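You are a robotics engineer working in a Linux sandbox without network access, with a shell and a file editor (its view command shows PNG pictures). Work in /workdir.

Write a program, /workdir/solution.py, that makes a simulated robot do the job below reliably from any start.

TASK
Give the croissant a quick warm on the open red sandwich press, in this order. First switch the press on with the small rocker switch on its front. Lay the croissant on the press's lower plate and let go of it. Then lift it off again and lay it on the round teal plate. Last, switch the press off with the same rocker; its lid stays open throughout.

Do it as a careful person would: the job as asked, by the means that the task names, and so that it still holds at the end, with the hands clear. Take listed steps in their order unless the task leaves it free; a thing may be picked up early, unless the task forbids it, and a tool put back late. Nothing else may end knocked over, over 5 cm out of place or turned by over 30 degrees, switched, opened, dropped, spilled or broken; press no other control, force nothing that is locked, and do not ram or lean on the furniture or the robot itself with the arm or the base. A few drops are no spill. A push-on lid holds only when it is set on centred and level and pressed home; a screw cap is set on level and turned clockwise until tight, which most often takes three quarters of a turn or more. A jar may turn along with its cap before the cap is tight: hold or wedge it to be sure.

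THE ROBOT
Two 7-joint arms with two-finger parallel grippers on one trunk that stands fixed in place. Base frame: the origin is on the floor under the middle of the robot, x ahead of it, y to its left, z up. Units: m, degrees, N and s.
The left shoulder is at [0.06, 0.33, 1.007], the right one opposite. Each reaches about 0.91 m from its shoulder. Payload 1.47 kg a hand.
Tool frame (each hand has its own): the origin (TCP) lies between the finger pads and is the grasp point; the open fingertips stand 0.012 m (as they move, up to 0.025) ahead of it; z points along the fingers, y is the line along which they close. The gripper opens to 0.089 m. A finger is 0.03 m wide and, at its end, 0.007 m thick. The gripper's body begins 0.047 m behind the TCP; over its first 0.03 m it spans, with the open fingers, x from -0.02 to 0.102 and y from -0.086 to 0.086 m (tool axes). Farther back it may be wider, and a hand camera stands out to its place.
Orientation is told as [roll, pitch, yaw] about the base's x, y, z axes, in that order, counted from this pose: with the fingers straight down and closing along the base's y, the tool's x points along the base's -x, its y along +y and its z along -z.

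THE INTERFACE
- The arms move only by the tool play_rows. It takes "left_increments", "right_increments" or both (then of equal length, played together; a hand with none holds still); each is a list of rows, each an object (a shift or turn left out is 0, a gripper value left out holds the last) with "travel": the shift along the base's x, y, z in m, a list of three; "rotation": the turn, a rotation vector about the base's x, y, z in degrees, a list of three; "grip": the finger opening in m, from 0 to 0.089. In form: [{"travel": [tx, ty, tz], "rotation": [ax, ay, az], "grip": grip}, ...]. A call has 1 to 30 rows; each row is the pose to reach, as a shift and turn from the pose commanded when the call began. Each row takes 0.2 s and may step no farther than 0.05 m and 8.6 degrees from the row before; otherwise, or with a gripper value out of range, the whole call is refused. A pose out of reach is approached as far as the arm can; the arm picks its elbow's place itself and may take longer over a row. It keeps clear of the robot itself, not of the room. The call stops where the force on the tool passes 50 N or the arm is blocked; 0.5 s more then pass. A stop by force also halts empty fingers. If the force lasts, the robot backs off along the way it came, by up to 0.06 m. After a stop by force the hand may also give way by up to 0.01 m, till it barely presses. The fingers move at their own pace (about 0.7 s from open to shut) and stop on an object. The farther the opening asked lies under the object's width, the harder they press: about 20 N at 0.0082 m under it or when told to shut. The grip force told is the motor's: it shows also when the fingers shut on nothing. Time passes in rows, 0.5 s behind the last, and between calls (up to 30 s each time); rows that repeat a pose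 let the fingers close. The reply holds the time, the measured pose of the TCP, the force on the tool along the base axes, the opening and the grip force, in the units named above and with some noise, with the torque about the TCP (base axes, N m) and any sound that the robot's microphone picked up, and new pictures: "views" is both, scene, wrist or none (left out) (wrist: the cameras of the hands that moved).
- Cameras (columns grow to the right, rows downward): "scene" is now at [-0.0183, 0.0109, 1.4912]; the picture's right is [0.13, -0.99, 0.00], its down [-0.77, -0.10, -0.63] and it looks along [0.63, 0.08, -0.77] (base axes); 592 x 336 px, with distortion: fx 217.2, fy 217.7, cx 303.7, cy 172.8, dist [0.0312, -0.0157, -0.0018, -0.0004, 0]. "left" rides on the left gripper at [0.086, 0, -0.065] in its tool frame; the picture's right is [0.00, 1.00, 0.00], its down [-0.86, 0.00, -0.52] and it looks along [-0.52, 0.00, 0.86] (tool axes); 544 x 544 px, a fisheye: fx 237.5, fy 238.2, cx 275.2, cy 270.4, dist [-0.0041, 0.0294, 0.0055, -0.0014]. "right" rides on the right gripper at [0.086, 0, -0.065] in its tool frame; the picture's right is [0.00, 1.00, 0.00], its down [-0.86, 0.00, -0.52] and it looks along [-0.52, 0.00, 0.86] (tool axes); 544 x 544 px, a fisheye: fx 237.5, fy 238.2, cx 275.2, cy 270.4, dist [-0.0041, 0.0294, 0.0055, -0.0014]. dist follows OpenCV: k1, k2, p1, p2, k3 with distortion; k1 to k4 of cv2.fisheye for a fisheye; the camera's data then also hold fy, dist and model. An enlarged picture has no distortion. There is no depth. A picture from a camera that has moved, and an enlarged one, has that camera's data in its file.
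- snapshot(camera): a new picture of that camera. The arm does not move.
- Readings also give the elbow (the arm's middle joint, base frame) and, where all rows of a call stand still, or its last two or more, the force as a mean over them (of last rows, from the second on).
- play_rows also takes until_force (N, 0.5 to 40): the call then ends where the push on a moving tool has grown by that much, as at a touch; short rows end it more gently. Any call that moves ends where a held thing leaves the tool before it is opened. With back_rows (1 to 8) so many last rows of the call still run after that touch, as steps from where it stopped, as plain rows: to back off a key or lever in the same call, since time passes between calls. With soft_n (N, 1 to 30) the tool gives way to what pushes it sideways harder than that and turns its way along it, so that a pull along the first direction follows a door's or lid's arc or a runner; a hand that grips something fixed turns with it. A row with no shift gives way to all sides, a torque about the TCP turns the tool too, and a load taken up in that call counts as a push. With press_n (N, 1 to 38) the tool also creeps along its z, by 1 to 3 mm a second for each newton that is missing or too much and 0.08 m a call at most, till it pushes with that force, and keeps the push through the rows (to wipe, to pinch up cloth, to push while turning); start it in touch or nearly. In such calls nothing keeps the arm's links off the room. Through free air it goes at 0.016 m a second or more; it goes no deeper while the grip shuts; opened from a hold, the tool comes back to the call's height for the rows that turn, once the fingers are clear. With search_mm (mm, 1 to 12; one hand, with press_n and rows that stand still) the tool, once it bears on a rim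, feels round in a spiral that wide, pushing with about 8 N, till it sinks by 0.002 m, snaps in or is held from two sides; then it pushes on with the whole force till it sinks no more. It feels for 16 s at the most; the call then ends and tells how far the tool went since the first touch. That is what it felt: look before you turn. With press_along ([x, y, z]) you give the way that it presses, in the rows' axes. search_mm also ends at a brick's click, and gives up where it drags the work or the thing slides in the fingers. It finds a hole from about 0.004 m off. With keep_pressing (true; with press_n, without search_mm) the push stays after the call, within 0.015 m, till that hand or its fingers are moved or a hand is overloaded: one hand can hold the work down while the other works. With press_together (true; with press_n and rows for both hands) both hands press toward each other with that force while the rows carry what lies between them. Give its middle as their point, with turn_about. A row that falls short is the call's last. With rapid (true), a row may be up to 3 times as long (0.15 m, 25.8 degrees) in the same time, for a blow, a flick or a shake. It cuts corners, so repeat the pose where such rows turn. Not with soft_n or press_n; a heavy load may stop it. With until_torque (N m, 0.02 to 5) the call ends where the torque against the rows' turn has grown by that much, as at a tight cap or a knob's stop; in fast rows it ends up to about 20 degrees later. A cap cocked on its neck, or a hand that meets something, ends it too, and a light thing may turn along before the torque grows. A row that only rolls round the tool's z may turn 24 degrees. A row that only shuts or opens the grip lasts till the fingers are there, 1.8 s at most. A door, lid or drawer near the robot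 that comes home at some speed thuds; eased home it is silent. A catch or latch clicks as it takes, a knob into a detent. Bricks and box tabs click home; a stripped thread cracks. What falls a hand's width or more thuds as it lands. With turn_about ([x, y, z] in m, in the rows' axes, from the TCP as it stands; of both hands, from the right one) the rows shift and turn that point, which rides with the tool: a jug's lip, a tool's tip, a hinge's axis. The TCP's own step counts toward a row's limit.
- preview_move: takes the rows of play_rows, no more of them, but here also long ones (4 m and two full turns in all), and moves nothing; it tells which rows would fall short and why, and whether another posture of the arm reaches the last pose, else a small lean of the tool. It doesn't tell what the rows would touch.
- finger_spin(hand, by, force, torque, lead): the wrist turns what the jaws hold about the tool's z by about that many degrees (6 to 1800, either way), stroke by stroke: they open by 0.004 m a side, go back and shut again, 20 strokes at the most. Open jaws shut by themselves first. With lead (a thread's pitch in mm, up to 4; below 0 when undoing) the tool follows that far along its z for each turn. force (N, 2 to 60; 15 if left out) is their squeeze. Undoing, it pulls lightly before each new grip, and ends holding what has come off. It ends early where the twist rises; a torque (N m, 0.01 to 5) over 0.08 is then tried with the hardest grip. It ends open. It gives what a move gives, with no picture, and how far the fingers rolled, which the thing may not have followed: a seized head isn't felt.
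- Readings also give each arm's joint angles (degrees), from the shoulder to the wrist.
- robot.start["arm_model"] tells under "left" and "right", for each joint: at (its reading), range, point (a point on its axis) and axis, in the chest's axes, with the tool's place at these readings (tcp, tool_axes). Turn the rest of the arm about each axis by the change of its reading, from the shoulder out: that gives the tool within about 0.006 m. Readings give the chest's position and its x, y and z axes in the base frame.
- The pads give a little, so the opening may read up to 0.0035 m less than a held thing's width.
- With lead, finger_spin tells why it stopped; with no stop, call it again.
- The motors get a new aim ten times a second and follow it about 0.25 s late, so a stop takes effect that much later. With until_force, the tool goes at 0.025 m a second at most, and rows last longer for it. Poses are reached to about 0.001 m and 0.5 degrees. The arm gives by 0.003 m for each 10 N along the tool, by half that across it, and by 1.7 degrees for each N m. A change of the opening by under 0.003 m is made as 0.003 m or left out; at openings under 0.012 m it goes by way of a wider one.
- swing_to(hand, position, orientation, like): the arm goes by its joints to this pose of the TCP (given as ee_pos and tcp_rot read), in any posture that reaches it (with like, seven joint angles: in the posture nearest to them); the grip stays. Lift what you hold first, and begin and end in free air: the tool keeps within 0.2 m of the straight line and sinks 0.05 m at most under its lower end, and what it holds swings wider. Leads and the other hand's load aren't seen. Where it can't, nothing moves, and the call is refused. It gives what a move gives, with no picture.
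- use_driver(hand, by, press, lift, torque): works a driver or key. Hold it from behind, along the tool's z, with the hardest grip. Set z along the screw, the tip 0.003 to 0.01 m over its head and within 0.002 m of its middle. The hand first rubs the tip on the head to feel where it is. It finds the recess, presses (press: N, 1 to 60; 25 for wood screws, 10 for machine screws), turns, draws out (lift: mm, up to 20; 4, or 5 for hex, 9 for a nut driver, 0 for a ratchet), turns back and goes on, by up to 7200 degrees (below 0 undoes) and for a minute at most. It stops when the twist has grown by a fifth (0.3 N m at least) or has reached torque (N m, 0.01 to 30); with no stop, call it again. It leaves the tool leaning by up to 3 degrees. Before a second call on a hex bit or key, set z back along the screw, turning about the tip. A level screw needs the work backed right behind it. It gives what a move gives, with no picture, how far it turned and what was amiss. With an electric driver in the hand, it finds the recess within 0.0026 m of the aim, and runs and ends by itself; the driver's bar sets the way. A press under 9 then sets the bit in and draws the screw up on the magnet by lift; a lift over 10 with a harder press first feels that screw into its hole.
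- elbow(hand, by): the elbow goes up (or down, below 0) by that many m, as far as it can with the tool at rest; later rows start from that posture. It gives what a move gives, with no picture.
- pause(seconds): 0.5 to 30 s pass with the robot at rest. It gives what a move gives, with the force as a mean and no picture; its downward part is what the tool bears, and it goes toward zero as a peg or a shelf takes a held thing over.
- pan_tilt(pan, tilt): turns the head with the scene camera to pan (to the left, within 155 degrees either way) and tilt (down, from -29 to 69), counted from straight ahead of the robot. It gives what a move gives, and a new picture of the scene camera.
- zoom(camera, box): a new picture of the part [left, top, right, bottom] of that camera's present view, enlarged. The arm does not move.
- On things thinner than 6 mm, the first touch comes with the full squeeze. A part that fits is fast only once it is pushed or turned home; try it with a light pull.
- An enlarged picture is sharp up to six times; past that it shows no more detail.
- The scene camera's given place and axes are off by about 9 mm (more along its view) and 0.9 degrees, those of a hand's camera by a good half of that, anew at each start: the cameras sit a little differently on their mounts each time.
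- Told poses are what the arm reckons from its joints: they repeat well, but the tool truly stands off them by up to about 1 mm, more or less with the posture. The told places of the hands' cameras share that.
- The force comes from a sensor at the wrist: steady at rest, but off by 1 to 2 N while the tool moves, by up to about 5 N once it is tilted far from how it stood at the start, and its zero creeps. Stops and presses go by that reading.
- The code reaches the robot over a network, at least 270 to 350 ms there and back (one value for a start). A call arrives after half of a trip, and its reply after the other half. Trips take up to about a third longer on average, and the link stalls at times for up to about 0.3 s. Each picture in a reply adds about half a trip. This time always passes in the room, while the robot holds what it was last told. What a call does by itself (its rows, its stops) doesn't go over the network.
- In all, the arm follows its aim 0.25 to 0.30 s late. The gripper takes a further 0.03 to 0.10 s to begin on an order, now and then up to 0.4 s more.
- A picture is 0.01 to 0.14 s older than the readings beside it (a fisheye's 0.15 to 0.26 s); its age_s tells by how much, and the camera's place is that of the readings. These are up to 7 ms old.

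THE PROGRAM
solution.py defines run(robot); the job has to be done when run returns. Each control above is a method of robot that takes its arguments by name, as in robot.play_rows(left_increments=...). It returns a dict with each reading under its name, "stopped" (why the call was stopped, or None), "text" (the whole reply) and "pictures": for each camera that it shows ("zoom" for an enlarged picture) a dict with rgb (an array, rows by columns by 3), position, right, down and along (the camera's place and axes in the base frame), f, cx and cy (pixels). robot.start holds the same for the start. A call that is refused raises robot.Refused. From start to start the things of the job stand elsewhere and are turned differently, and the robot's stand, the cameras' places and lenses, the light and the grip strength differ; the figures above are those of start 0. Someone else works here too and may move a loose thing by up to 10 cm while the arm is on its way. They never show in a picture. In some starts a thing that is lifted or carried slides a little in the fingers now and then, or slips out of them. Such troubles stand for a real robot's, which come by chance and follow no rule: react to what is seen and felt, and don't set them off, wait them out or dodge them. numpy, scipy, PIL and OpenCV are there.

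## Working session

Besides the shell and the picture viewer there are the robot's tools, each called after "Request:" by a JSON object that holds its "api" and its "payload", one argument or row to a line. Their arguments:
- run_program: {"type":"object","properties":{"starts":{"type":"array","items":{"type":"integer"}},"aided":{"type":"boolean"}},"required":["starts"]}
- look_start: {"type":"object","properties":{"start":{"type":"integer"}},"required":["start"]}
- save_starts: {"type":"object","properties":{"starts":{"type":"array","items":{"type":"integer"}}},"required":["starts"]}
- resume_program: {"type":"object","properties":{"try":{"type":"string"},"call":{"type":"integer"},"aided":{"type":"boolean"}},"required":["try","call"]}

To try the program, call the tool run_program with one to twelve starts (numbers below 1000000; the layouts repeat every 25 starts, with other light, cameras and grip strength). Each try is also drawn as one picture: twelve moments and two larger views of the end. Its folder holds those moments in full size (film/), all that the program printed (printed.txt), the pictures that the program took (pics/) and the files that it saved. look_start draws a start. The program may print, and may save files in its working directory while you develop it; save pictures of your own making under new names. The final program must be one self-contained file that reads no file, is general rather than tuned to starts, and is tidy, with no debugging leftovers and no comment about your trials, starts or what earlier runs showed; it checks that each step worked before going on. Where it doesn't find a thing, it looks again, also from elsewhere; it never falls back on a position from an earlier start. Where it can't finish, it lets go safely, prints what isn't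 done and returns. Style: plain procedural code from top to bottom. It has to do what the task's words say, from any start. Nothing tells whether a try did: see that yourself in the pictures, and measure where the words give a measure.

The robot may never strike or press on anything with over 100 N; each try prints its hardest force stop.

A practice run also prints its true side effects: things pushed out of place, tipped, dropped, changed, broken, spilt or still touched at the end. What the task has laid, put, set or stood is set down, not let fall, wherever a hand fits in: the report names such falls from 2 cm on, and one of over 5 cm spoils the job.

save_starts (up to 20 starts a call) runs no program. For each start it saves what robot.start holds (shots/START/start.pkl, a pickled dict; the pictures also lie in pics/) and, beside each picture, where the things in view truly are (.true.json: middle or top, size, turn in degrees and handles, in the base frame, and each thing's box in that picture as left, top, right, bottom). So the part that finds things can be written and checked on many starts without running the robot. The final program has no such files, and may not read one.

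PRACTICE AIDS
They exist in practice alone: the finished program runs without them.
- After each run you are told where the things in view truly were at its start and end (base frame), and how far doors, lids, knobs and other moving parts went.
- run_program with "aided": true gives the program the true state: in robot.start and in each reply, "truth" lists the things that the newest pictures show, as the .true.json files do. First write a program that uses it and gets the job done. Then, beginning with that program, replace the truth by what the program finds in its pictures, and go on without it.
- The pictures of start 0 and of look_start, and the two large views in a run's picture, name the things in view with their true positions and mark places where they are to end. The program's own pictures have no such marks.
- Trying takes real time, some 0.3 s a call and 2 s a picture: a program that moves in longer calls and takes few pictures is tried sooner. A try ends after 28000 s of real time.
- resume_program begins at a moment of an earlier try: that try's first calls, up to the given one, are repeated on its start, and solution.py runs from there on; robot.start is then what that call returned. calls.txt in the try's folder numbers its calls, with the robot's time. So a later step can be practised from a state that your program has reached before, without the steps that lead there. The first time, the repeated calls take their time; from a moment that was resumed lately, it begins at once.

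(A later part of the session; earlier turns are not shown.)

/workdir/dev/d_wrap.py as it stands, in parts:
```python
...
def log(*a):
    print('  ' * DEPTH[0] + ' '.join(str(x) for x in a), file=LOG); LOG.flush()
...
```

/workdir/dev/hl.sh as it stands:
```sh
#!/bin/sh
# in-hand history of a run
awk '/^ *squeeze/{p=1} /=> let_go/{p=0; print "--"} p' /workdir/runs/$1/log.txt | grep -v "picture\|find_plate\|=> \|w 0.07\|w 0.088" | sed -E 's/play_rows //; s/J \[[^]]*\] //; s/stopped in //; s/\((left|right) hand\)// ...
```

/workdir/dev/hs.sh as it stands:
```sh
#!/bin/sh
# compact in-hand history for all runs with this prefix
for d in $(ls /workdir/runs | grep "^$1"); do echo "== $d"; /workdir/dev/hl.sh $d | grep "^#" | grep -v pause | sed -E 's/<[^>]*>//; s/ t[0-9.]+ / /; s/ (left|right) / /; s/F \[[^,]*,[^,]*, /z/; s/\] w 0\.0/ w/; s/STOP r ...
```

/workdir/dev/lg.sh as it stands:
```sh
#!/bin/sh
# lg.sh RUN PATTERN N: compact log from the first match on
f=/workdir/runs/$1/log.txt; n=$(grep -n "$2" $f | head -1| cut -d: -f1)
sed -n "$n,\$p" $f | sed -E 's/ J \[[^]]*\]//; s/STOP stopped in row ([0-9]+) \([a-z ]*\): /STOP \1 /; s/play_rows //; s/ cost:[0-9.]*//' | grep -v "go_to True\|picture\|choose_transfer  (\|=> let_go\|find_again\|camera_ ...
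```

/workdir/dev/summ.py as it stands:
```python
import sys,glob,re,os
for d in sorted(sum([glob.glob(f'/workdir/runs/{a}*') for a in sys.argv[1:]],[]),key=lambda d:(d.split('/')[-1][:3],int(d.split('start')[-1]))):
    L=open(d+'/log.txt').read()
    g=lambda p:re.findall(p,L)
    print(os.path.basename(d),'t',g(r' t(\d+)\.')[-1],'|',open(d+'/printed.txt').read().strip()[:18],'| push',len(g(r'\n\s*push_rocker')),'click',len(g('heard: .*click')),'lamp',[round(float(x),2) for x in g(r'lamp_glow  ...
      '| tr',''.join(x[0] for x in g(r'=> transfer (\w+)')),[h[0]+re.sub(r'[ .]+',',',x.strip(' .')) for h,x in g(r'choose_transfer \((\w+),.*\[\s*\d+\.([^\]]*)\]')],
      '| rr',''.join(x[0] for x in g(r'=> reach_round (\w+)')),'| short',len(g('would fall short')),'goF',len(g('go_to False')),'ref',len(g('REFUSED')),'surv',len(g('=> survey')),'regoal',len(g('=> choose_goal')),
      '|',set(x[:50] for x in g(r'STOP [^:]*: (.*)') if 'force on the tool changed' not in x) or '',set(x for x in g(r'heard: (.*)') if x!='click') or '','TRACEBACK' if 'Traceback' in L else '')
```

Request:
{"api": "run_program", "payload": {
  "starts": [206,226,208,223,213,231,201],
  "aided": true
}}

```text
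start 206: the program ran to its end; ended at 201 s after 92 calls; force stops 0; side effects: none; picture: runs/025_start206/film.png
truly, at the start (base frame, m): sandwich press switch middle [0.699, -0.16, 0.928], turned to -7.0 degrees (shut -7.0, open 7.0); croissant middle [0.739, -0.414, 0.927], turned 15.0 degrees; second sandwich press plate top [0.819, -0.05, 0.958], turned -90.0 degrees; teal plate middle [0.784, 0.242, 0.908], turned 87.0 degrees
truly, at the end (base frame, m): sandwich press switch middle [0.699, -0.16, 0.928], turned to -7.0 degrees (shut -7.0, open 7.0); croissant middle [0.782, 0.242, 0.933], turned -170.0 degrees; second sandwich press plate top [0.819, -0.05, 0.958], turned -90.0 degrees; teal plate middle [0.784, 0.242, 0.908], turned 87.0 degrees; toaster browning dial middle [0.671, 0.42, 0.938], turned to 100.0 degrees (shut 0.0, open 250.0); toaster cancel button middle [0.675, 0.48, 0.938], slid to -0.0 (shut 0.0, open 0.002); mini oven door middle [0.697, -0.661, 1.043], turned to -0.0 degrees (shut 0.0, open 88.0); toaster lever middle [0.781, 0.45, 1.026], slid to -0.0 (shut 0.0, open 0.076)
truly, parts that move: sandwich press switch turns from -7 (shut) to 7 (open) degrees: -7 at the start, -7 to 7 on the way, -7 at the end; toaster browning dial turns from 0 (shut) to 250 (open) degrees: 100 at the start, 100 to 100 on the way, 100 at the end; toaster cancel button slides from 0 (shut) to 2 (open) mm: -0 at the start, -0 to -0 on the way, -0 at the end; toaster lever slides from 0 (shut) to 76 (open) mm: -0 at the start, -0 to -0 on the way, -0 at the end; mini oven door turns from 0 (shut) to 88 (open) degrees: -0 at the start, -0 to -0 on the way, -0 at the end; sandwich press plate turns from 0 (shut) to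 100 (open) degrees: 100 at the start, 100 to 100 on the way, 100 at the end; utensil drawer slides from 0 (shut) to 420 (open) mm: 0 at the start, 0 to 0 on the way, 0 at the end; napkin drawer slides from 0 (shut) to 420 (open) mm: -0 at the start, -0 to -0 on the way, -0 at the end
The croissant was warmed and lies on the teal plate; the press is off.

start 226: the program ran to its end; ended at 178 s after 85 calls; force stops 0; side effects: none; picture: runs/025_start226/film.png
truly, at the start (base frame, m): sandwich press switch middle [0.699, -0.16, 0.928], turned to -7.0 degrees (shut -7.0, open 7.0); croissant middle [0.795, -0.418, 0.927], turned 19.0 degrees; second sandwich press plate top [0.819, -0.05, 0.958], turned -90.0 degrees; teal plate middle [0.708, 0.237, 0.908], turned 10.0 degrees
truly, at the end (base frame, m): sandwich press switch middle [0.699, -0.16, 0.928], turned to -7.0 degrees (shut -7.0, open 7.0); croissant middle [0.711, 0.235, 0.933], turned 40.0 degrees; second sandwich press plate top [0.819, -0.05, 0.958], turned -90.0 degrees; teal plate middle [0.708, 0.237, 0.908], turned 10.0 degrees; toaster browning dial middle [0.671, 0.42, 0.938], turned to 100.0 degrees (shut 0.0, open 250.0); toaster cancel button middle [0.675, 0.48, 0.938], slid to -0.0 (shut 0.0, open 0.002); mini oven door middle [0.697, -0.661, 1.043], turned to -0.0 degrees (shut 0.0, open 88.0); toaster lever middle [0.781, 0.45, 1.026], slid to -0.0 (shut 0.0, open 0.076)
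truly, parts that move: sandwich press switch turns from -7 (shut) to 7 (open) degrees: -7 at the start, -7 to 7 on the way, -7 at the end; toaster browning dial turns from 0 (shut) to 250 (open) degrees: 100 at the start, 100 to 100 on the way, 100 at the end; toaster cancel button slides from 0 (shut) to 2 (open) mm: -0 at the start, -0 to -0 on the way, -0 at the end; toaster lever slides from 0 (shut) to 76 (open) mm: -0 at the start, -0 to -0 on the way, -0 at the end; mini oven door turns from 0 (shut) to 88 (open) degrees: -0 at the start, -0 to -0 on the way, -0 at the end; sandwich press plate turns from 0 (shut) to 100 (open) degrees: 100 at the start, 100 to 100 on the way, 100 at the end; utensil drawer slides from 0 (shut) to 420 (open) mm: 0 at the start, 0 to 0 on the way, 0 at the end; napkin drawer slides from 0 (shut) to 420 (open) mm: -0 at the start, -0 to -0 on the way, -0 at the end
The croissant was warmed and lies on the teal plate; the press is off.

start 208: the program ran to its end; ended at 183 s after 86 calls; force stops 0; side effects: none; picture: runs/025_start208/film.png
truly, at the start (base frame, m): sandwich press switch middle [0.699, -0.16, 0.928], turned to -7.0 degrees (shut -7.0, open 7.0); croissant middle [0.641, -0.514, 0.927], turned -104.0 degrees; second sandwich press plate top [0.819, -0.05, 0.958], turned -90.0 degrees; teal plate middle [0.702, 0.239, 0.908], turned -176.0 degrees
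truly, at the end (base frame, m): sandwich press switch middle [0.699, -0.16, 0.928], turned to -7.0 degrees (shut -7.0, open 7.0); croissant middle [0.7, 0.237, 0.933], turned -139.0 degrees; second sandwich press plate top [0.819, -0.05, 0.958], turned -90.0 degrees; teal plate middle [0.702, 0.239, 0.908], turned -176.0 degrees; toaster browning dial middle [0.671, 0.42, 0.938], turned to 100.0 degrees (shut 0.0, open 250.0); toaster cancel button middle [0.675, 0.48, 0.938], slid to -0.0 (shut 0.0, open 0.002); mini oven door middle [0.697, -0.661, 1.043], turned to -0.0 degrees (shut 0.0, open 88.0); toaster lever middle [0.781, 0.45, 1.026], slid to -0.0 (shut 0.0, open 0.076)
truly, parts that move: sandwich press switch turns from -7 (shut) to 7 (open) degrees: -7 at the start, -7 to 7 on the way, -7 at the end; toaster browning dial turns from 0 (shut) to 250 (open) degrees: 100 at the start, 100 to 100 on the way, 100 at the end; toaster cancel button slides from 0 (shut) to 2 (open) mm: -0 at the start, -0 to -0 on the way, -0 at the end; toaster lever slides from 0 (shut) to 76 (open) mm: -0 at the start, -0 to -0 on the way, -0 at the end; mini oven door turns from 0 (shut) to 88 (open) degrees: -0 at the start, -0 to -0 on the way, -0 at the end; sandwich press plate turns from 0 (shut) to 100 (open) degrees: 100 at the start, 100 to 100 on the way, 100 at the end; utensil drawer slides from 0 (shut) to 420 (open) mm: 0 at the start, 0 to 0 on the way, 0 at the end; napkin drawer slides from 0 (shut) to 420 (open) mm: -0 at the start, -0 to -0 on the way, -0 at the end
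The croissant was warmed and lies on the teal plate; the press is off.

start 223: the program ran to its end; ended at 203 s after 93 calls; force stops 0; side effects: none; picture: runs/025_start223/film.png
truly, at the start (base frame, m): sandwich press switch middle [0.699, -0.16, 0.928], turned to -7.0 degrees (shut -7.0, open 7.0); croissant middle [0.632, -0.55, 0.927], turned 90.0 degrees; second sandwich press plate top [0.819, -0.05, 0.958], turned -90.0 degrees; teal plate middle [0.734, 0.229, 0.908], turned -170.0 degrees
truly, at the end (base frame, m): sandwich press switch middle [0.699, -0.16, 0.928], turned to -7.0 degrees (shut -7.0, open 7.0); croissant middle [0.734, 0.229, 0.933], turned -179.0 degrees; second sandwich press plate top [0.819, -0.05, 0.958], turned -90.0 degrees; teal plate middle [0.734, 0.229, 0.908], turned -170.0 degrees; toaster browning dial middle [0.671, 0.42, 0.938], turned to 100.0 degrees (shut 0.0, open 250.0); toaster cancel button middle [0.675, 0.48, 0.938], slid to -0.0 (shut 0.0, open 0.002); mini oven door middle [0.697, -0.661, 1.043], turned to -0.0 degrees (shut 0.0, open 88.0); toaster lever middle [0.781, 0.45, 1.026], slid to -0.0 (shut 0.0, open 0.076)
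truly, parts that move: sandwich press switch turns from -7 (shut) to 7 (open) degrees: -7 at the start, -7 to 7 on the way, -7 at the end; toaster browning dial turns from 0 (shut) to 250 (open) degrees: 100 at the start, 100 to 100 on the way, 100 at the end; toaster lever slides from 0 (shut) to 76 (open) mm: -0 at the start, -0 to -0 on the way, -0 at the end; mini oven door turns from 0 (shut) to 88 (open) degrees: -0 at the start, -0 to -0 on the way, -0 at the end; toaster cancel button slides from 0 (shut) to 2 (open) mm: -0 at the start, -0 to -0 on the way, -0 at the end; sandwich press plate turns from 0 (shut) to 100 (open) degrees: 100 at the start, 100 to 100 on the way, 100 at the end; utensil drawer slides from 0 (shut) to 420 (open) mm: 0 at the start, 0 to 0 on the way, 0 at the end; mini oven timer dial turns from 0 (shut) to 270 (open) degrees: 0 at the start, 0 to 0 on the way, 0 at the end
The croissant was warmed and lies on the teal plate; the press is off.

start 213: the program ran to its end; ended at 245 s after 123 calls; force stops 0; side effects: none; picture: runs/025_start213/film.png
truly, at the start (base frame, m): sandwich press switch middle [0.699, -0.11, 0.928], turned to -7.0 degrees (shut -7.0, open 7.0); croissant middle [0.845, -0.322, 0.927], turned -82.0 degrees; second sandwich press plate top [0.819, 0.0, 0.958], turned -90.0 degrees; teal plate middle [0.593, 0.28, 0.908], turned 101.0 degrees
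truly, at the end (base frame, m): sandwich press switch middle [0.699, -0.11, 0.928], turned to -7.0 degrees (shut -7.0, open 7.0); croissant middle [0.592, 0.276, 0.935], turned -11.0 degrees; second sandwich press plate top [0.819, 0.0, 0.958], turned -90.0 degrees; teal plate middle [0.593, 0.28, 0.908], turned 101.0 degrees; toaster browning dial middle [0.671, 0.47, 0.938], turned to 100.0 degrees (shut 0.0, open 250.0); mini oven door middle [0.697, -0.611, 1.043], turned to -0.0 degrees (shut 0.0, open 88.0); toaster cancel button middle [0.675, 0.53, 0.938], slid to -0.0 (shut 0.0, open 0.002)
truly, parts that move: sandwich press switch turns from -7 (shut) to 7 (open) degrees: -7 at the start, -7 to 7 on the way, -7 at the end; toaster browning dial turns from 0 (shut) to 250 (open) degrees: 100 at the start, 100 to 100 on the way, 100 at the end; mini oven door turns from 0 (shut) to 88 (open) degrees: -0 at the start, -0 to -0 on the way, -0 at the end; toaster cancel button slides from 0 (shut) to 2 (open) mm: -0 at the start, -0 to -0 on the way, -0 at the end; toaster lever slides from 0 (shut) to 76 (open) mm: -0 at the start, -0 to -0 on the way, -0 at the end; sandwich press plate turns from 0 (shut) to 100 (open) degrees: 100 at the start, 100 to 100 on the way, 100 at the end; utensil drawer slides from 0 (shut) to 420 (open) mm: 0 at the start, 0 to 0 on the way, 0 at the end; napkin drawer slides from 0 (shut) to 420 (open) mm: -0 at the start, -0 to -0 on the way, -0 at the end
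The croissant was warmed and lies on the teal plate; the press is off.

start 231: the program ran to its end; ended at 205 s after 91 calls; force stops 0; side effects: none; picture: runs/025_start231/film.png
truly, at the start (base frame, m): sandwich press switch middle [0.699, -0.16, 0.928], turned to -7.0 degrees (shut -7.0, open 7.0); croissant middle [0.739, -0.414, 0.927], turned 15.0 degrees; second sandwich press plate top [0.819, -0.05, 0.958], turned -90.0 degrees; teal plate middle [0.784, 0.242, 0.908], turned 87.0 degrees
truly, at the end (base frame, m): sandwich press switch middle [0.699, -0.16, 0.928], turned to -7.0 degrees (shut -7.0, open 7.0); croissant middle [0.785, 0.246, 0.933], turned -169.0 degrees; second sandwich press plate top [0.819, -0.05, 0.958], turned -90.0 degrees; teal plate middle [0.784, 0.242, 0.908], turned 87.0 degrees; toaster browning dial middle [0.671, 0.42, 0.938], turned to 100.0 degrees (shut 0.0, open 250.0); mini oven door middle [0.697, -0.661, 1.043], turned to -0.0 degrees (shut 0.0, open 88.0); toaster lever middle [0.781, 0.45, 1.026], slid to -0.0 (shut 0.0, open 0.076)
truly, parts that move: sandwich press switch turns from -7 (shut) to 7 (open) degrees: -7 at the start, -7 to 7 on the way, -7 at the end; toaster browning dial turns from 0 (shut) to 250 (open) degrees: 100 at the start, 100 to 100 on the way, 100 at the end; toaster lever slides from 0 (shut) to 76 (open) mm: -0 at the start, -0 to -0 on the way, -0 at the end; mini oven door turns from 0 (shut) to 88 (open) degrees: -0 at the start, -0 to -0 on the way, -0 at the end; sandwich press plate turns from 0 (shut) to 100 (open) degrees: 100 at the start, 100 to 100 on the way, 100 at the end; toaster cancel button slides from 0 (shut) to 2 (open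) mm: -0 at the start, -0 to -0 on the way, -0 at the end; utensil drawer slides from 0 (shut) to 420 (open) mm: 0 at the start, 0 to 0 on the way, 0 at the end; napkin drawer slides from 0 (shut) to 420 (open) mm: -0 at the start, -0 to -0 on the way, -0 at the end
The croissant was warmed and lies on the teal plate; the press is off.

start 201: the program ran to its end; ended at 177 s after 86 calls; force stops 0; side effects: none; picture: runs/025_start201/film.png
truly, at the start (base frame, m): sandwich press switch middle [0.699, -0.16, 0.928], turned to -7.0 degrees (shut -7.0, open 7.0); croissant middle [0.795, -0.418, 0.927], turned 19.0 degrees; second sandwich press plate top [0.819, -0.05, 0.958], turned -90.0 degrees; teal plate middle [0.708, 0.237, 0.908], turned 10.0 degrees
truly, at the end (base frame, m): sandwich press switch middle [0.699, -0.16, 0.928], turned to -7.0 degrees (shut -7.0, open 7.0); croissant middle [0.706, 0.229, 0.933], turned 41.0 degrees; second sandwich press plate top [0.819, -0.05, 0.958], turned -90.0 degrees; teal plate middle [0.708, 0.237, 0.908], turned 10.0 degrees; toaster browning dial middle [0.671, 0.42, 0.938], turned to 100.0 degrees (shut 0.0, open 250.0); toaster cancel button middle [0.675, 0.48, 0.938], slid to -0.0 (shut 0.0, open 0.002); mini oven door middle [0.697, -0.661, 1.043], turned to -0.0 degrees (shut 0.0, open 88.0); toaster lever middle [0.781, 0.45, 1.026], slid to -0.0 (shut 0.0, open 0.076)
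truly, parts that move: sandwich press switch turns from -7 (shut) to 7 (open) degrees: -7 at the start, -7 to 7 on the way, -7 at the end; toaster browning dial turns from 0 (shut) to 250 (open) degrees: 100 at the start, 100 to 100 on the way, 100 at the end; toaster cancel button slides from 0 (shut) to 2 (open) mm: -0 at the start, -0 to -0 on the way, -0 at the end; toaster lever slides from 0 (shut) to 76 (open) mm: -0 at the start, -0 to -0 on the way, -0 at the end; mini oven door turns from 0 (shut) to 88 (open) degrees: -0 at the start, -0 to -0 on the way, -0 at the end; sandwich press plate turns from 0 (shut) to 100 (open) degrees: 100 at the start, 100 to 100 on the way, 100 at the end; utensil drawer slides from 0 (shut) to 420 (open) mm: 0 at the start, 0 to 0 on the way, 0 at the end; napkin drawer slides from 0 (shut) to 420 (open) mm: -0 at the start, -0 to -0 on the way, -0 at the end
The croissant was warmed and lies on the teal plate; the press is off.
```

```bash
cd /workdir/dev; python3 summ.py 025; ./hs.sh 025 | cut -c1-900; python3 - <<'E'
import glob,re,numpy as np
for f in sorted(glob.glob('/workdir/runs/025*/log.txt')):
    E=np.array([eval(m) for m in re.findall(r'J (\[[^\]]*\])',open(f).read())])
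    i=E[:,9].argmin(); print(f.split('/')[3],'lowest elbow',E[i,7:],'max x',E[:,7].max())
E
```

```text
025_start201 t 176 | The croissant was  | push 2 click 2 lamp [0.48, 0.0] | tr TT ['r15,-27,0', 'r49,0,0'] | rr TT | short 0 goF 0 ref 0 surv 1 regoal 0 |   
025_start206 t 200 | The croissant was  | push 2 click 2 lamp [0.51, 0.01] | tr TT ['r0,-27,0', 'l49,0,0'] | rr TT | short 0 goF 0 ref 0 surv 1 regoal 0 |   
025_start208 t 182 | The croissant was  | push 2 click 2 lamp [0.25, 0.01] | tr TT ['r49,-10,-10', 'r49,0,0'] | rr TT | short 0 goF 0 ref 0 surv 1 regoal 0 |   
025_start213 t 244 | The croissant was  | push 2 click 2 lamp [0.53, 0.01] | tr FFTT ['r35,20,10', 'r42,20,10', 'r49,10,10', 'l42,0,0'] | rr TTTT | short 0 goF 0 ref 0 surv 1 regoal 0 | {'the held thing left the tool; the commanded pose i'}  
025_start223 t 202 | The croissant was  | push 2 click 2 lamp [0.35, 0.02] | tr TT ['r35,20,10', 'l49,0,0'] | rr TT | short 0 goF 0 ref 0 surv 1 regoal 0 | {'the held thing left the tool; the commanded pose i'}  
025_start226 t 177 | The croissant was  | push 2 click 2 lamp [0.36, 0.03] | tr TT ['r15,-27,0', 'r55,0,0'] | rr TT | short 0 goF 0 ref 0 surv 1 regoal 0 |   
025_start231 t 204 | The croissant was  | push 2 click 2 lamp [0.39, 0.01] | tr TT ['r0,-27,0', 'l49,0,0'] | rr TT | short 0 goF 0 ref 0 surv 1 regoal 0 |   
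== 025_start201
n1 z0.3 w568 3.4 C[2,-6,-14] t2 f.898 | n6 z-0.7 w568 3.2 C[2,-7,-14] t2 f.922 | n25 z-0.8 w568 2.2 C[3,-6,-14] t2 f.98 | n19 z-0.5 w568 2.6 C[2,-6,-13] t3 f.956 force | n1 z1.9 w571 3.6 C[7,0,-11] t0 f.958 | n6 z-1.0 w571 3.0 C[7,0,-11] t0 f.982 | n24 z-0.8 w568 3.1 C[6,0,-15] t7 f.922 | n19 z0.1 w568 2.7 C[6,0,-14] t7 f.903 force | n6 z-0.3 w568 2.9 C[6,0,-13] t8 f.903 force | 
== 025_start206
n1 z0.6 w575 3.3 C[1,-7,-13] t2 f.898 | n6 z-1.0 w573 2.7 C[1,-7,-13] t2 f.922 | n27 z0.2 w573 2.1 C[1,-7,-13] t3 f.98 | n18 z-0.7 w573 2.5 C[1,-7,-13] t3 f.956 force | n1 z1.7 w575 3.0 C[7,0,-10] t0 f.958 | n6 z-1.0 w575 2.8 C[6,0,-9] t0 f.983 | n22 z-0.6 w575 2.7 C[6,0,-9] t1 f.93 | n19 z-0.1 w575 3.1 C[6,0,-9] t0 f.906 force | 
== 025_start208
n1 z2.0 w583 3.9 C[11,-3,-11] t1 f.9 | n6 z-0.9 w58 2.6 C[11,-3,-11] t1 f.924 | n28 z-1.4 w58 3.1 C[11,-2,-11] t1 f.984 | n14 z-1.2 w58 3.5 C[12,-3,-11] t1 f.982 | n18 z-0.4 w58 2.8 C[11,-3,-10] t1 f.958 force | n1 z1.8 w572 3.2 C[7,-1,-10] t0 f.958 | n6 z-0.8 w572 3.2 C[7,-1,-10] t0 f.982 | n23 z-1.2 w572 3.2 C[7,-1,-10] t0 f.931 | n19 z0.3 w572 3.0 C[7,0,-10] t0 f.906 force | 
== 025_start213
n1 z2.3 w531 13.2 C[10,5,-13] t3 f.898 | n6 z-0.1 w56 0.0 C[14,17,-35] t31 f.889 LEFT | n1 z1.2 w597 6.5 C[11,4,-9] t31 f.889 LEFT | n6 z-0.5 w56 0.9 C[11,5,-14] t38 f.895 LEFT | n1 z2.0 w571 3.0 C[12,1,-9] t30 f.889 | n6 z-1.0 w571 3.3 C[11,2,-9] t30 f.914 | n25 z-0.9 w571 2.5 C[12,2,-9] t30 f.971 | n18 z0.1 w571 3.1 C[11,1,-9] t30 f.947 force | n1 z2.6 w568 3.5 C[5,-1,-7] t31 f.947 | n6 z-0.6 w563 2.5 C[5,0,-8] t31 f.971 | n26 z-0.6 w563 2.7 C[5,0,-8] t31 f.918 | n19 z0.1 w568 2.8 C[5,0,-8] t31 f.895 force | 
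== 025_start223
n1 z1.6 w58 3.9 C[9,3,-12] t2 f.898 | n6 z-0.1 w584 5.3 C[11,6,-18] t1 f.903 LEFT | n3 z-0.4 w572 1.1 C[10,6,-18] t1 f.917 | n28 z-0.3 w572 2.1 C[10,6,-18] t1 f.977 | n15 z-0.4 w572 2.1 C[10,5,-18] t1 f.975 | n18 z0.1 w572 1.8 C[10,5,-16] t1 f.957 force | n1 z1.6 w572 2.7 C[7,1,-10] t0 f.958 | n6 z-0.8 w572 1.9 C[7,1,-10] t0 f.982 | n22 z-0.6 w572 2.4 C[8,0,-10] t0 f.93 | n18 z0.2 w572 2.5 C[7,0,-9] t0 f.906 force | 
== 025_start226
n1 z1.8 w573 3.3 C[4,-7,-14] t1 f.899 | n6 z-0.5 w573 2.6 C[3,-7,-14] t3 f.923 | n25 z-0.5 w573 3.1 C[3,-7,-14] t3 f.98 | n18 z0.5 w573 2.8 C[3,-6,-13] t3 f.956 force | n1 z2.1 w573 2.8 C[10,0,-12] t0 f.958 | n6 z-0.2 w573 3.2 C[10,0,-11] t0 f.983 | n24 z-0.2 w573 3.3 C[11,0,-11] t0 f.929 | n18 z1.1 w573 3.4 C[11,0,-11] t0 f.906 force | 
== 025_start231
n1 z1.7 w571 3.3 C[1,-9,-14] t2 f.898 | n6 z-0.4 w568 2.5 C[0,-8,-15] t3 f.923 | n27 z-1.8 w568 2.8 C[0,-7,-15] t2 f.979 | n18 z-1.1 w568 3.1 C[0,-8,-14] t2 f.956 force | n1 z1.7 w575 3.2 C[8,0,-11] t0 f.958 | n6 z-0.9 w575 2.5 C[8,0,-10] t0 f.981 | n22 z-0.8 w575 3.4 C[8,0,-11] t0 f.93 | n19 z0.6 w575 2.6 C[8,1,-10] t0 f.906 force | 
025_start201 lowest elbow [ 281 -172 1130] max x 313
025_start206 lowest elbow [ 322 -325 1149] max x 322
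025_start208 lowest elbow [ 227 -109 1116] max x 265
025_start213 lowest elbow [ 339 -298 1106] max x 339
025_start223 lowest elbow [ 308  243 1147] max x 308
025_start226 lowest elbow [ 322 -426 1111] max x 322
025_start231 lowest elbow [ 320 -324 1152] max x 320
```

```bash
cd /workdir/dev; ./lg.sh 025_start213 "lay_croissant" 62 | grep -v "^transfer\|=> transfer\|=> set_down"; grep -A8 "^ *squeeze" ../runs/025_start223/log.txt | head -9 | sed -E 's/ J \[[^]]*\]//' | cut -c1-200
```

```text
lay_croissant  grill_goals on_grill
=> choose_transfer (right,378,<[0.8107, 0.0002, 0.985] [160, 0, 0]>) [180.  35.  20.  10.] 
#32 t61.6 right n13 <[0.8084, -0.304, 0.9971] [-84, -32, -156]> F [0.0, 0.2, -0.5] w 0.0887 0.0 C[31, 27, -70] y-82 t0 foot0.9 
find_croissant {frame:<[0.8462, -0.3193, 0.927] [98, 0, 0]> fit:1} ERR [1.2, 2.7, -0.0] -0.0 
#34 t65.7 right n10 <[0.8247, -0.3092, 0.9758] [-86, -33, -156]> F [-0.1, -0.4, -0.1] w 0.0887 0.0 C[19, 14, -49] y-82 t0 foot0.9 
track_croissant {frame:<[0.8461, -0.3188, 0.9269] [98, 0, 0]> fit:1} ERR [1.1, 3.2, -0.1] -0.2 
#36 t70.2 right n15 <[0.833, -0.3124, 0.9558] [-86, -33, -156]> F [-0.1, -0.2, -0.6] w 0.0887 0.2 C[13, 8, -29] y-82 t0 foot0.9 
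track_croissant {frame:<[0.8462, -0.3191, 0.9268] [98, 0, 0]> fit:0.9615} ERR [1.2, 2.9, -0.2] 0.1 
#38 t74.2 right n13 <[0.84, -0.3142, 0.9384] [-85, -32, -156]> F [-0.1, -0.3, 0.2] w 0.0887 0.0 C[9, 2, -11] y-82 t0 foot0.9 
track_croissant {frame:<[0.846, -0.3197, 0.9268] [98, 0, 0]> fit:0.8615} ERR [1.0, 2.3, -0.2] 0.4 
=> reach_round True  
#40 t76.5 right n1 <[0.8397, -0.3137, 0.9397] [-85, -32, -156]> F [-0.3, -0.7, 2.3] w 0.0531 13.2 C[10, 5, -13] y-80 t3 foot0.898 
#41 t77.9 pause right 0.0525 11.2 [-0.11, -0.43, 0.12] 
=> squeeze True  
#42 t80.0 right n6 <[0.8401, -0.3141, 0.9638] [-85, -32, -156]> F [-0.1, -0.4, -0.1] w 0.056 0.0 C[14, 17, -35] y-76 t31 foot0.889 STOP 6 the held thing left the tool; the commanded po
=> lift False  
#43 t81.2 right n1 <[0.8401, -0.3142, 0.9639] [-85, -32, -156]> F [-0.2, -0.3, 0.0] w 0.0887 0.1 C[15, 17, -35] y-76 t31 foot0.889 
#44 t83.8 right n9 <[0.815, -0.3063, 1.0229] [-85, -32, -156]> F [-0.3, -0.5, -0.3] w 0.0887 0.1 C[32, 37, -94] y-76 t31 foot0.889 
find_croissant {frame:<[0.8613, -0.3192, 0.927] [104, 0, 0]> fit:0.9938} ERR [0.3, 2.8, -2.0] 0.2 
=> choose_transfer (right,413,<[0.8107, 0.0002, 0.985] [160, 0, 0]>) [180.  42.  20.  10.] 
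#48 t87.6 right n2 <[0.8275, -0.3055, 0.9969] [-83, -39, -154]> F [-0.1, -0.7, 0.2] w 0.0887 0.1 C[29, 23, -68] y-76 t31 foot0.889 
find_croissant {frame:<[0.8612, -0.3198, 0.927] [104, 0, 0]> fit:0.9839} ERR [0.2, 2.2, -2.0] 0.1 
#50 t91.6 right n9 <[0.8368, -0.3085, 0.9738] [-83, -39, -154]> F [-0.2, -0.7, 0.1] w 0.0887 0.1 C[23, 16, -45] y-76 t31 foot0.889 
track_croissant {frame:<[0.861, -0.32, 0.9269] [104, 0, 0]> fit:0.9859} ERR [-0.0, 2.0, -2.1] 0.4 
#52 t95.7 right n14 <[0.8462, -0.3119, 0.9558] [-83, -39, -154]> F [-0.5, -0.5, 0.0] w 0.0887 0.0 C[15, 9, -27] y-76 t31 foot0.889 
track_croissant {frame:<[0.8609, -0.32, 0.9268] [104, 0, 0]> fit:0.9504} ERR [-0.1, 2.0, -2.2] 0.3 
#54 t99.9 right n14 <[0.854, -0.3142, 0.938] [-83, -39, -154]> F [-0.3, -0.6, 0.1] w 0.0887 0.0 C[10, 3, -9] y-76 t31 foot0.889 
track_croissant {frame:<[0.8606, -0.3197, 0.9267] [104, 0, 0]> fit:0.8145} ERR [-0.4, 2.3, -2.3] 0.2 
=> reach_round True  
#56 t103.1 right n1 <[0.8537, -0.3138, 0.9382] [-83, -39, -153]> F [0.1, -0.1, 1.2] w 0.0597 6.5 C[11, 4, -9] y-75 t31 foot0.889 STOP 1 the held thing left the tool; the commanded pose
#57 t104.5 pause right 0.06 8.0 [-0.19, -0.59, 0.49] 
=> squeeze True  
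#58 t105.9 right n6 <[0.8534, -0.3143, 0.9508] [-83, -39, -153]> F [-0.4, -0.4, -0.5] w 0.056 0.9 C[11, 5, -14] y-73 t38 foot0.895 STOP 4 the held thing left the tool; the commanded po
=> lift False  
#59 t107.4 right n1 <[0.8534, -0.3143, 0.9506] [-83, -39, -153]> F [-0.2, -0.5, 0.0] w 0.0887 0.1 C[11, -2, -22] y-72 t31 foot0.889 
#60 t110.0 right n9 <[0.8258, -0.307, 1.009] [-83, -39, -153]> F [0.2, -0.7, -0.6] w 0.0887 0.1 C[29, 20, -80] y-72 t31 foot0.889 
find_croissant {frame:<[0.8564, -0.3222, 0.9269] [108, 0, 0]> fit:0.9944} ERR [0.4, 2.8, -2.1] -0.1 
=> choose_transfer (right,443,<[0.8107, 0.0002, 0.985] [160, 0, 0]>) [180.  49.  10.  10.] 
#64 t113.8 right n2 <[0.831, -0.2999, 0.9985] [-73, -48, -165]> F [0.4, -0.6, -0.1] w 0.0887 0.1 C[34, 11, -70] y-72 t31 foot0.889 
find_croissant {frame:<[0.8566, -0.3237, 0.927] [108, 0, 0]> fit:1} ERR [0.6, 1.3, -2.0] -0.0 
#66 t117.8 right n9 <[0.8386, -0.3076, 0.9738] [-74, -48, -165]> F [-0.4, -0.4, 0.3] w 0.0887 0.0 C[23, 8, -45] y-72 t31 foot0.889 
track_croissant {frame:<[0.8564, -0.3231, 0.9269] [108, 0, 0]> fit:1} ERR [0.4, 1.9, -2.1] -0.1 
#68 t121.8 right n13 <[0.8443, -0.3117, 0.9563] [-74, -48, -165]> F [-0.1, -0.7, 0.1] w 0.0887 0.0 C[17, 4, -27] y-72 t31 foot0.889 
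track_croissant {frame:<[0.8565, -0.3232, 0.9268] [108, 0, 0]> fit:0.9836} ERR [0.5, 1.8, -2.2] -0.0 
#70 t126.0 right n14 <[0.8509, -0.3159, 0.9369] [-73, -48, -165]> F [0.1, -0.6, -0.1] w 0.0887 0.0 C[10, 0, -8] y-72 t31 foot0.889 
track_croissant {frame:<[0.8561, -0.3234, 0.9268] [110, 0, 0]> fit:0.7955} ERR [0.1, 1.6, -2.2] 1.9 
=> reach_round True  
#72 t128.6 right n1 <[0.8508, -0.3152, 0.9383] [-73, -48, -165]> F [-0.3, -0.3, 2.0] w 0.0571 3.0 C[12, 1, -9] y-71 t30 foot0.889 
#73 t129.9 pause right 0.0571 3.6 [-0.14, -0.55, 2.35] 
=> squeeze True  
#74 t132.0 right n6 <[0.8503, -0.3158, 0.9626] [-73, -48, -166]> F [0.0, -0.7, -1.0] w 0.0571 3.3 C[11, 2, -9] y-71 t30 foot0.914 
=> lift True  
carry_to  right 443 <[0.8107, 0.0002, 0.985] [160, 0, 0]> grill_goals
#75 t137.8 right n25 <[0.8012, -0.001, 1.0201] [-22, -48, -164]> F [0.3, -1.3, -0.9] w 0.0571 2.5 C[12, 2, -9] y-19 t30 foot0.971 
=> carry_to None  
    squeeze  right 133
      #40 t78.2 play_rows right n1 <[0.6286, -0.5424, 0.9386] [-94, -33, -155]> F [-0.5, -0.2, 1.6] w 0.058 3.9 C[9, 3, -12] y91 t2 foot0.898 
      #41 t79.6 pause right 0.058 2.6 [-0.36, -0.04, 2.11] 
    => squeeze True  
    lift  right
      #42 t80.8 play_rows right n6 <[0.6289, -0.5419, 0.9487] [-93, -33, -156]> F [0.0, 0.1, -0.1] w 0.0584 5.3 C[11, 6, -18] y93 t1 foot0.903 STOP stopped in row 3 (right hand): the held thing left t
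      #43 t82.2 play_rows right n3 <[0.6287, -0.5419, 0.9624] [-93, -33, -156]> F [-0.1, 0.0, -0.4] w 0.0572 1.1 C[10, 6, -18] y93 t1 foot0.917 
    => lift True  
    carry_to  right 133 <[0.813, -0.0492, 0.985] [-20, 0, 0]> grill_goals
```

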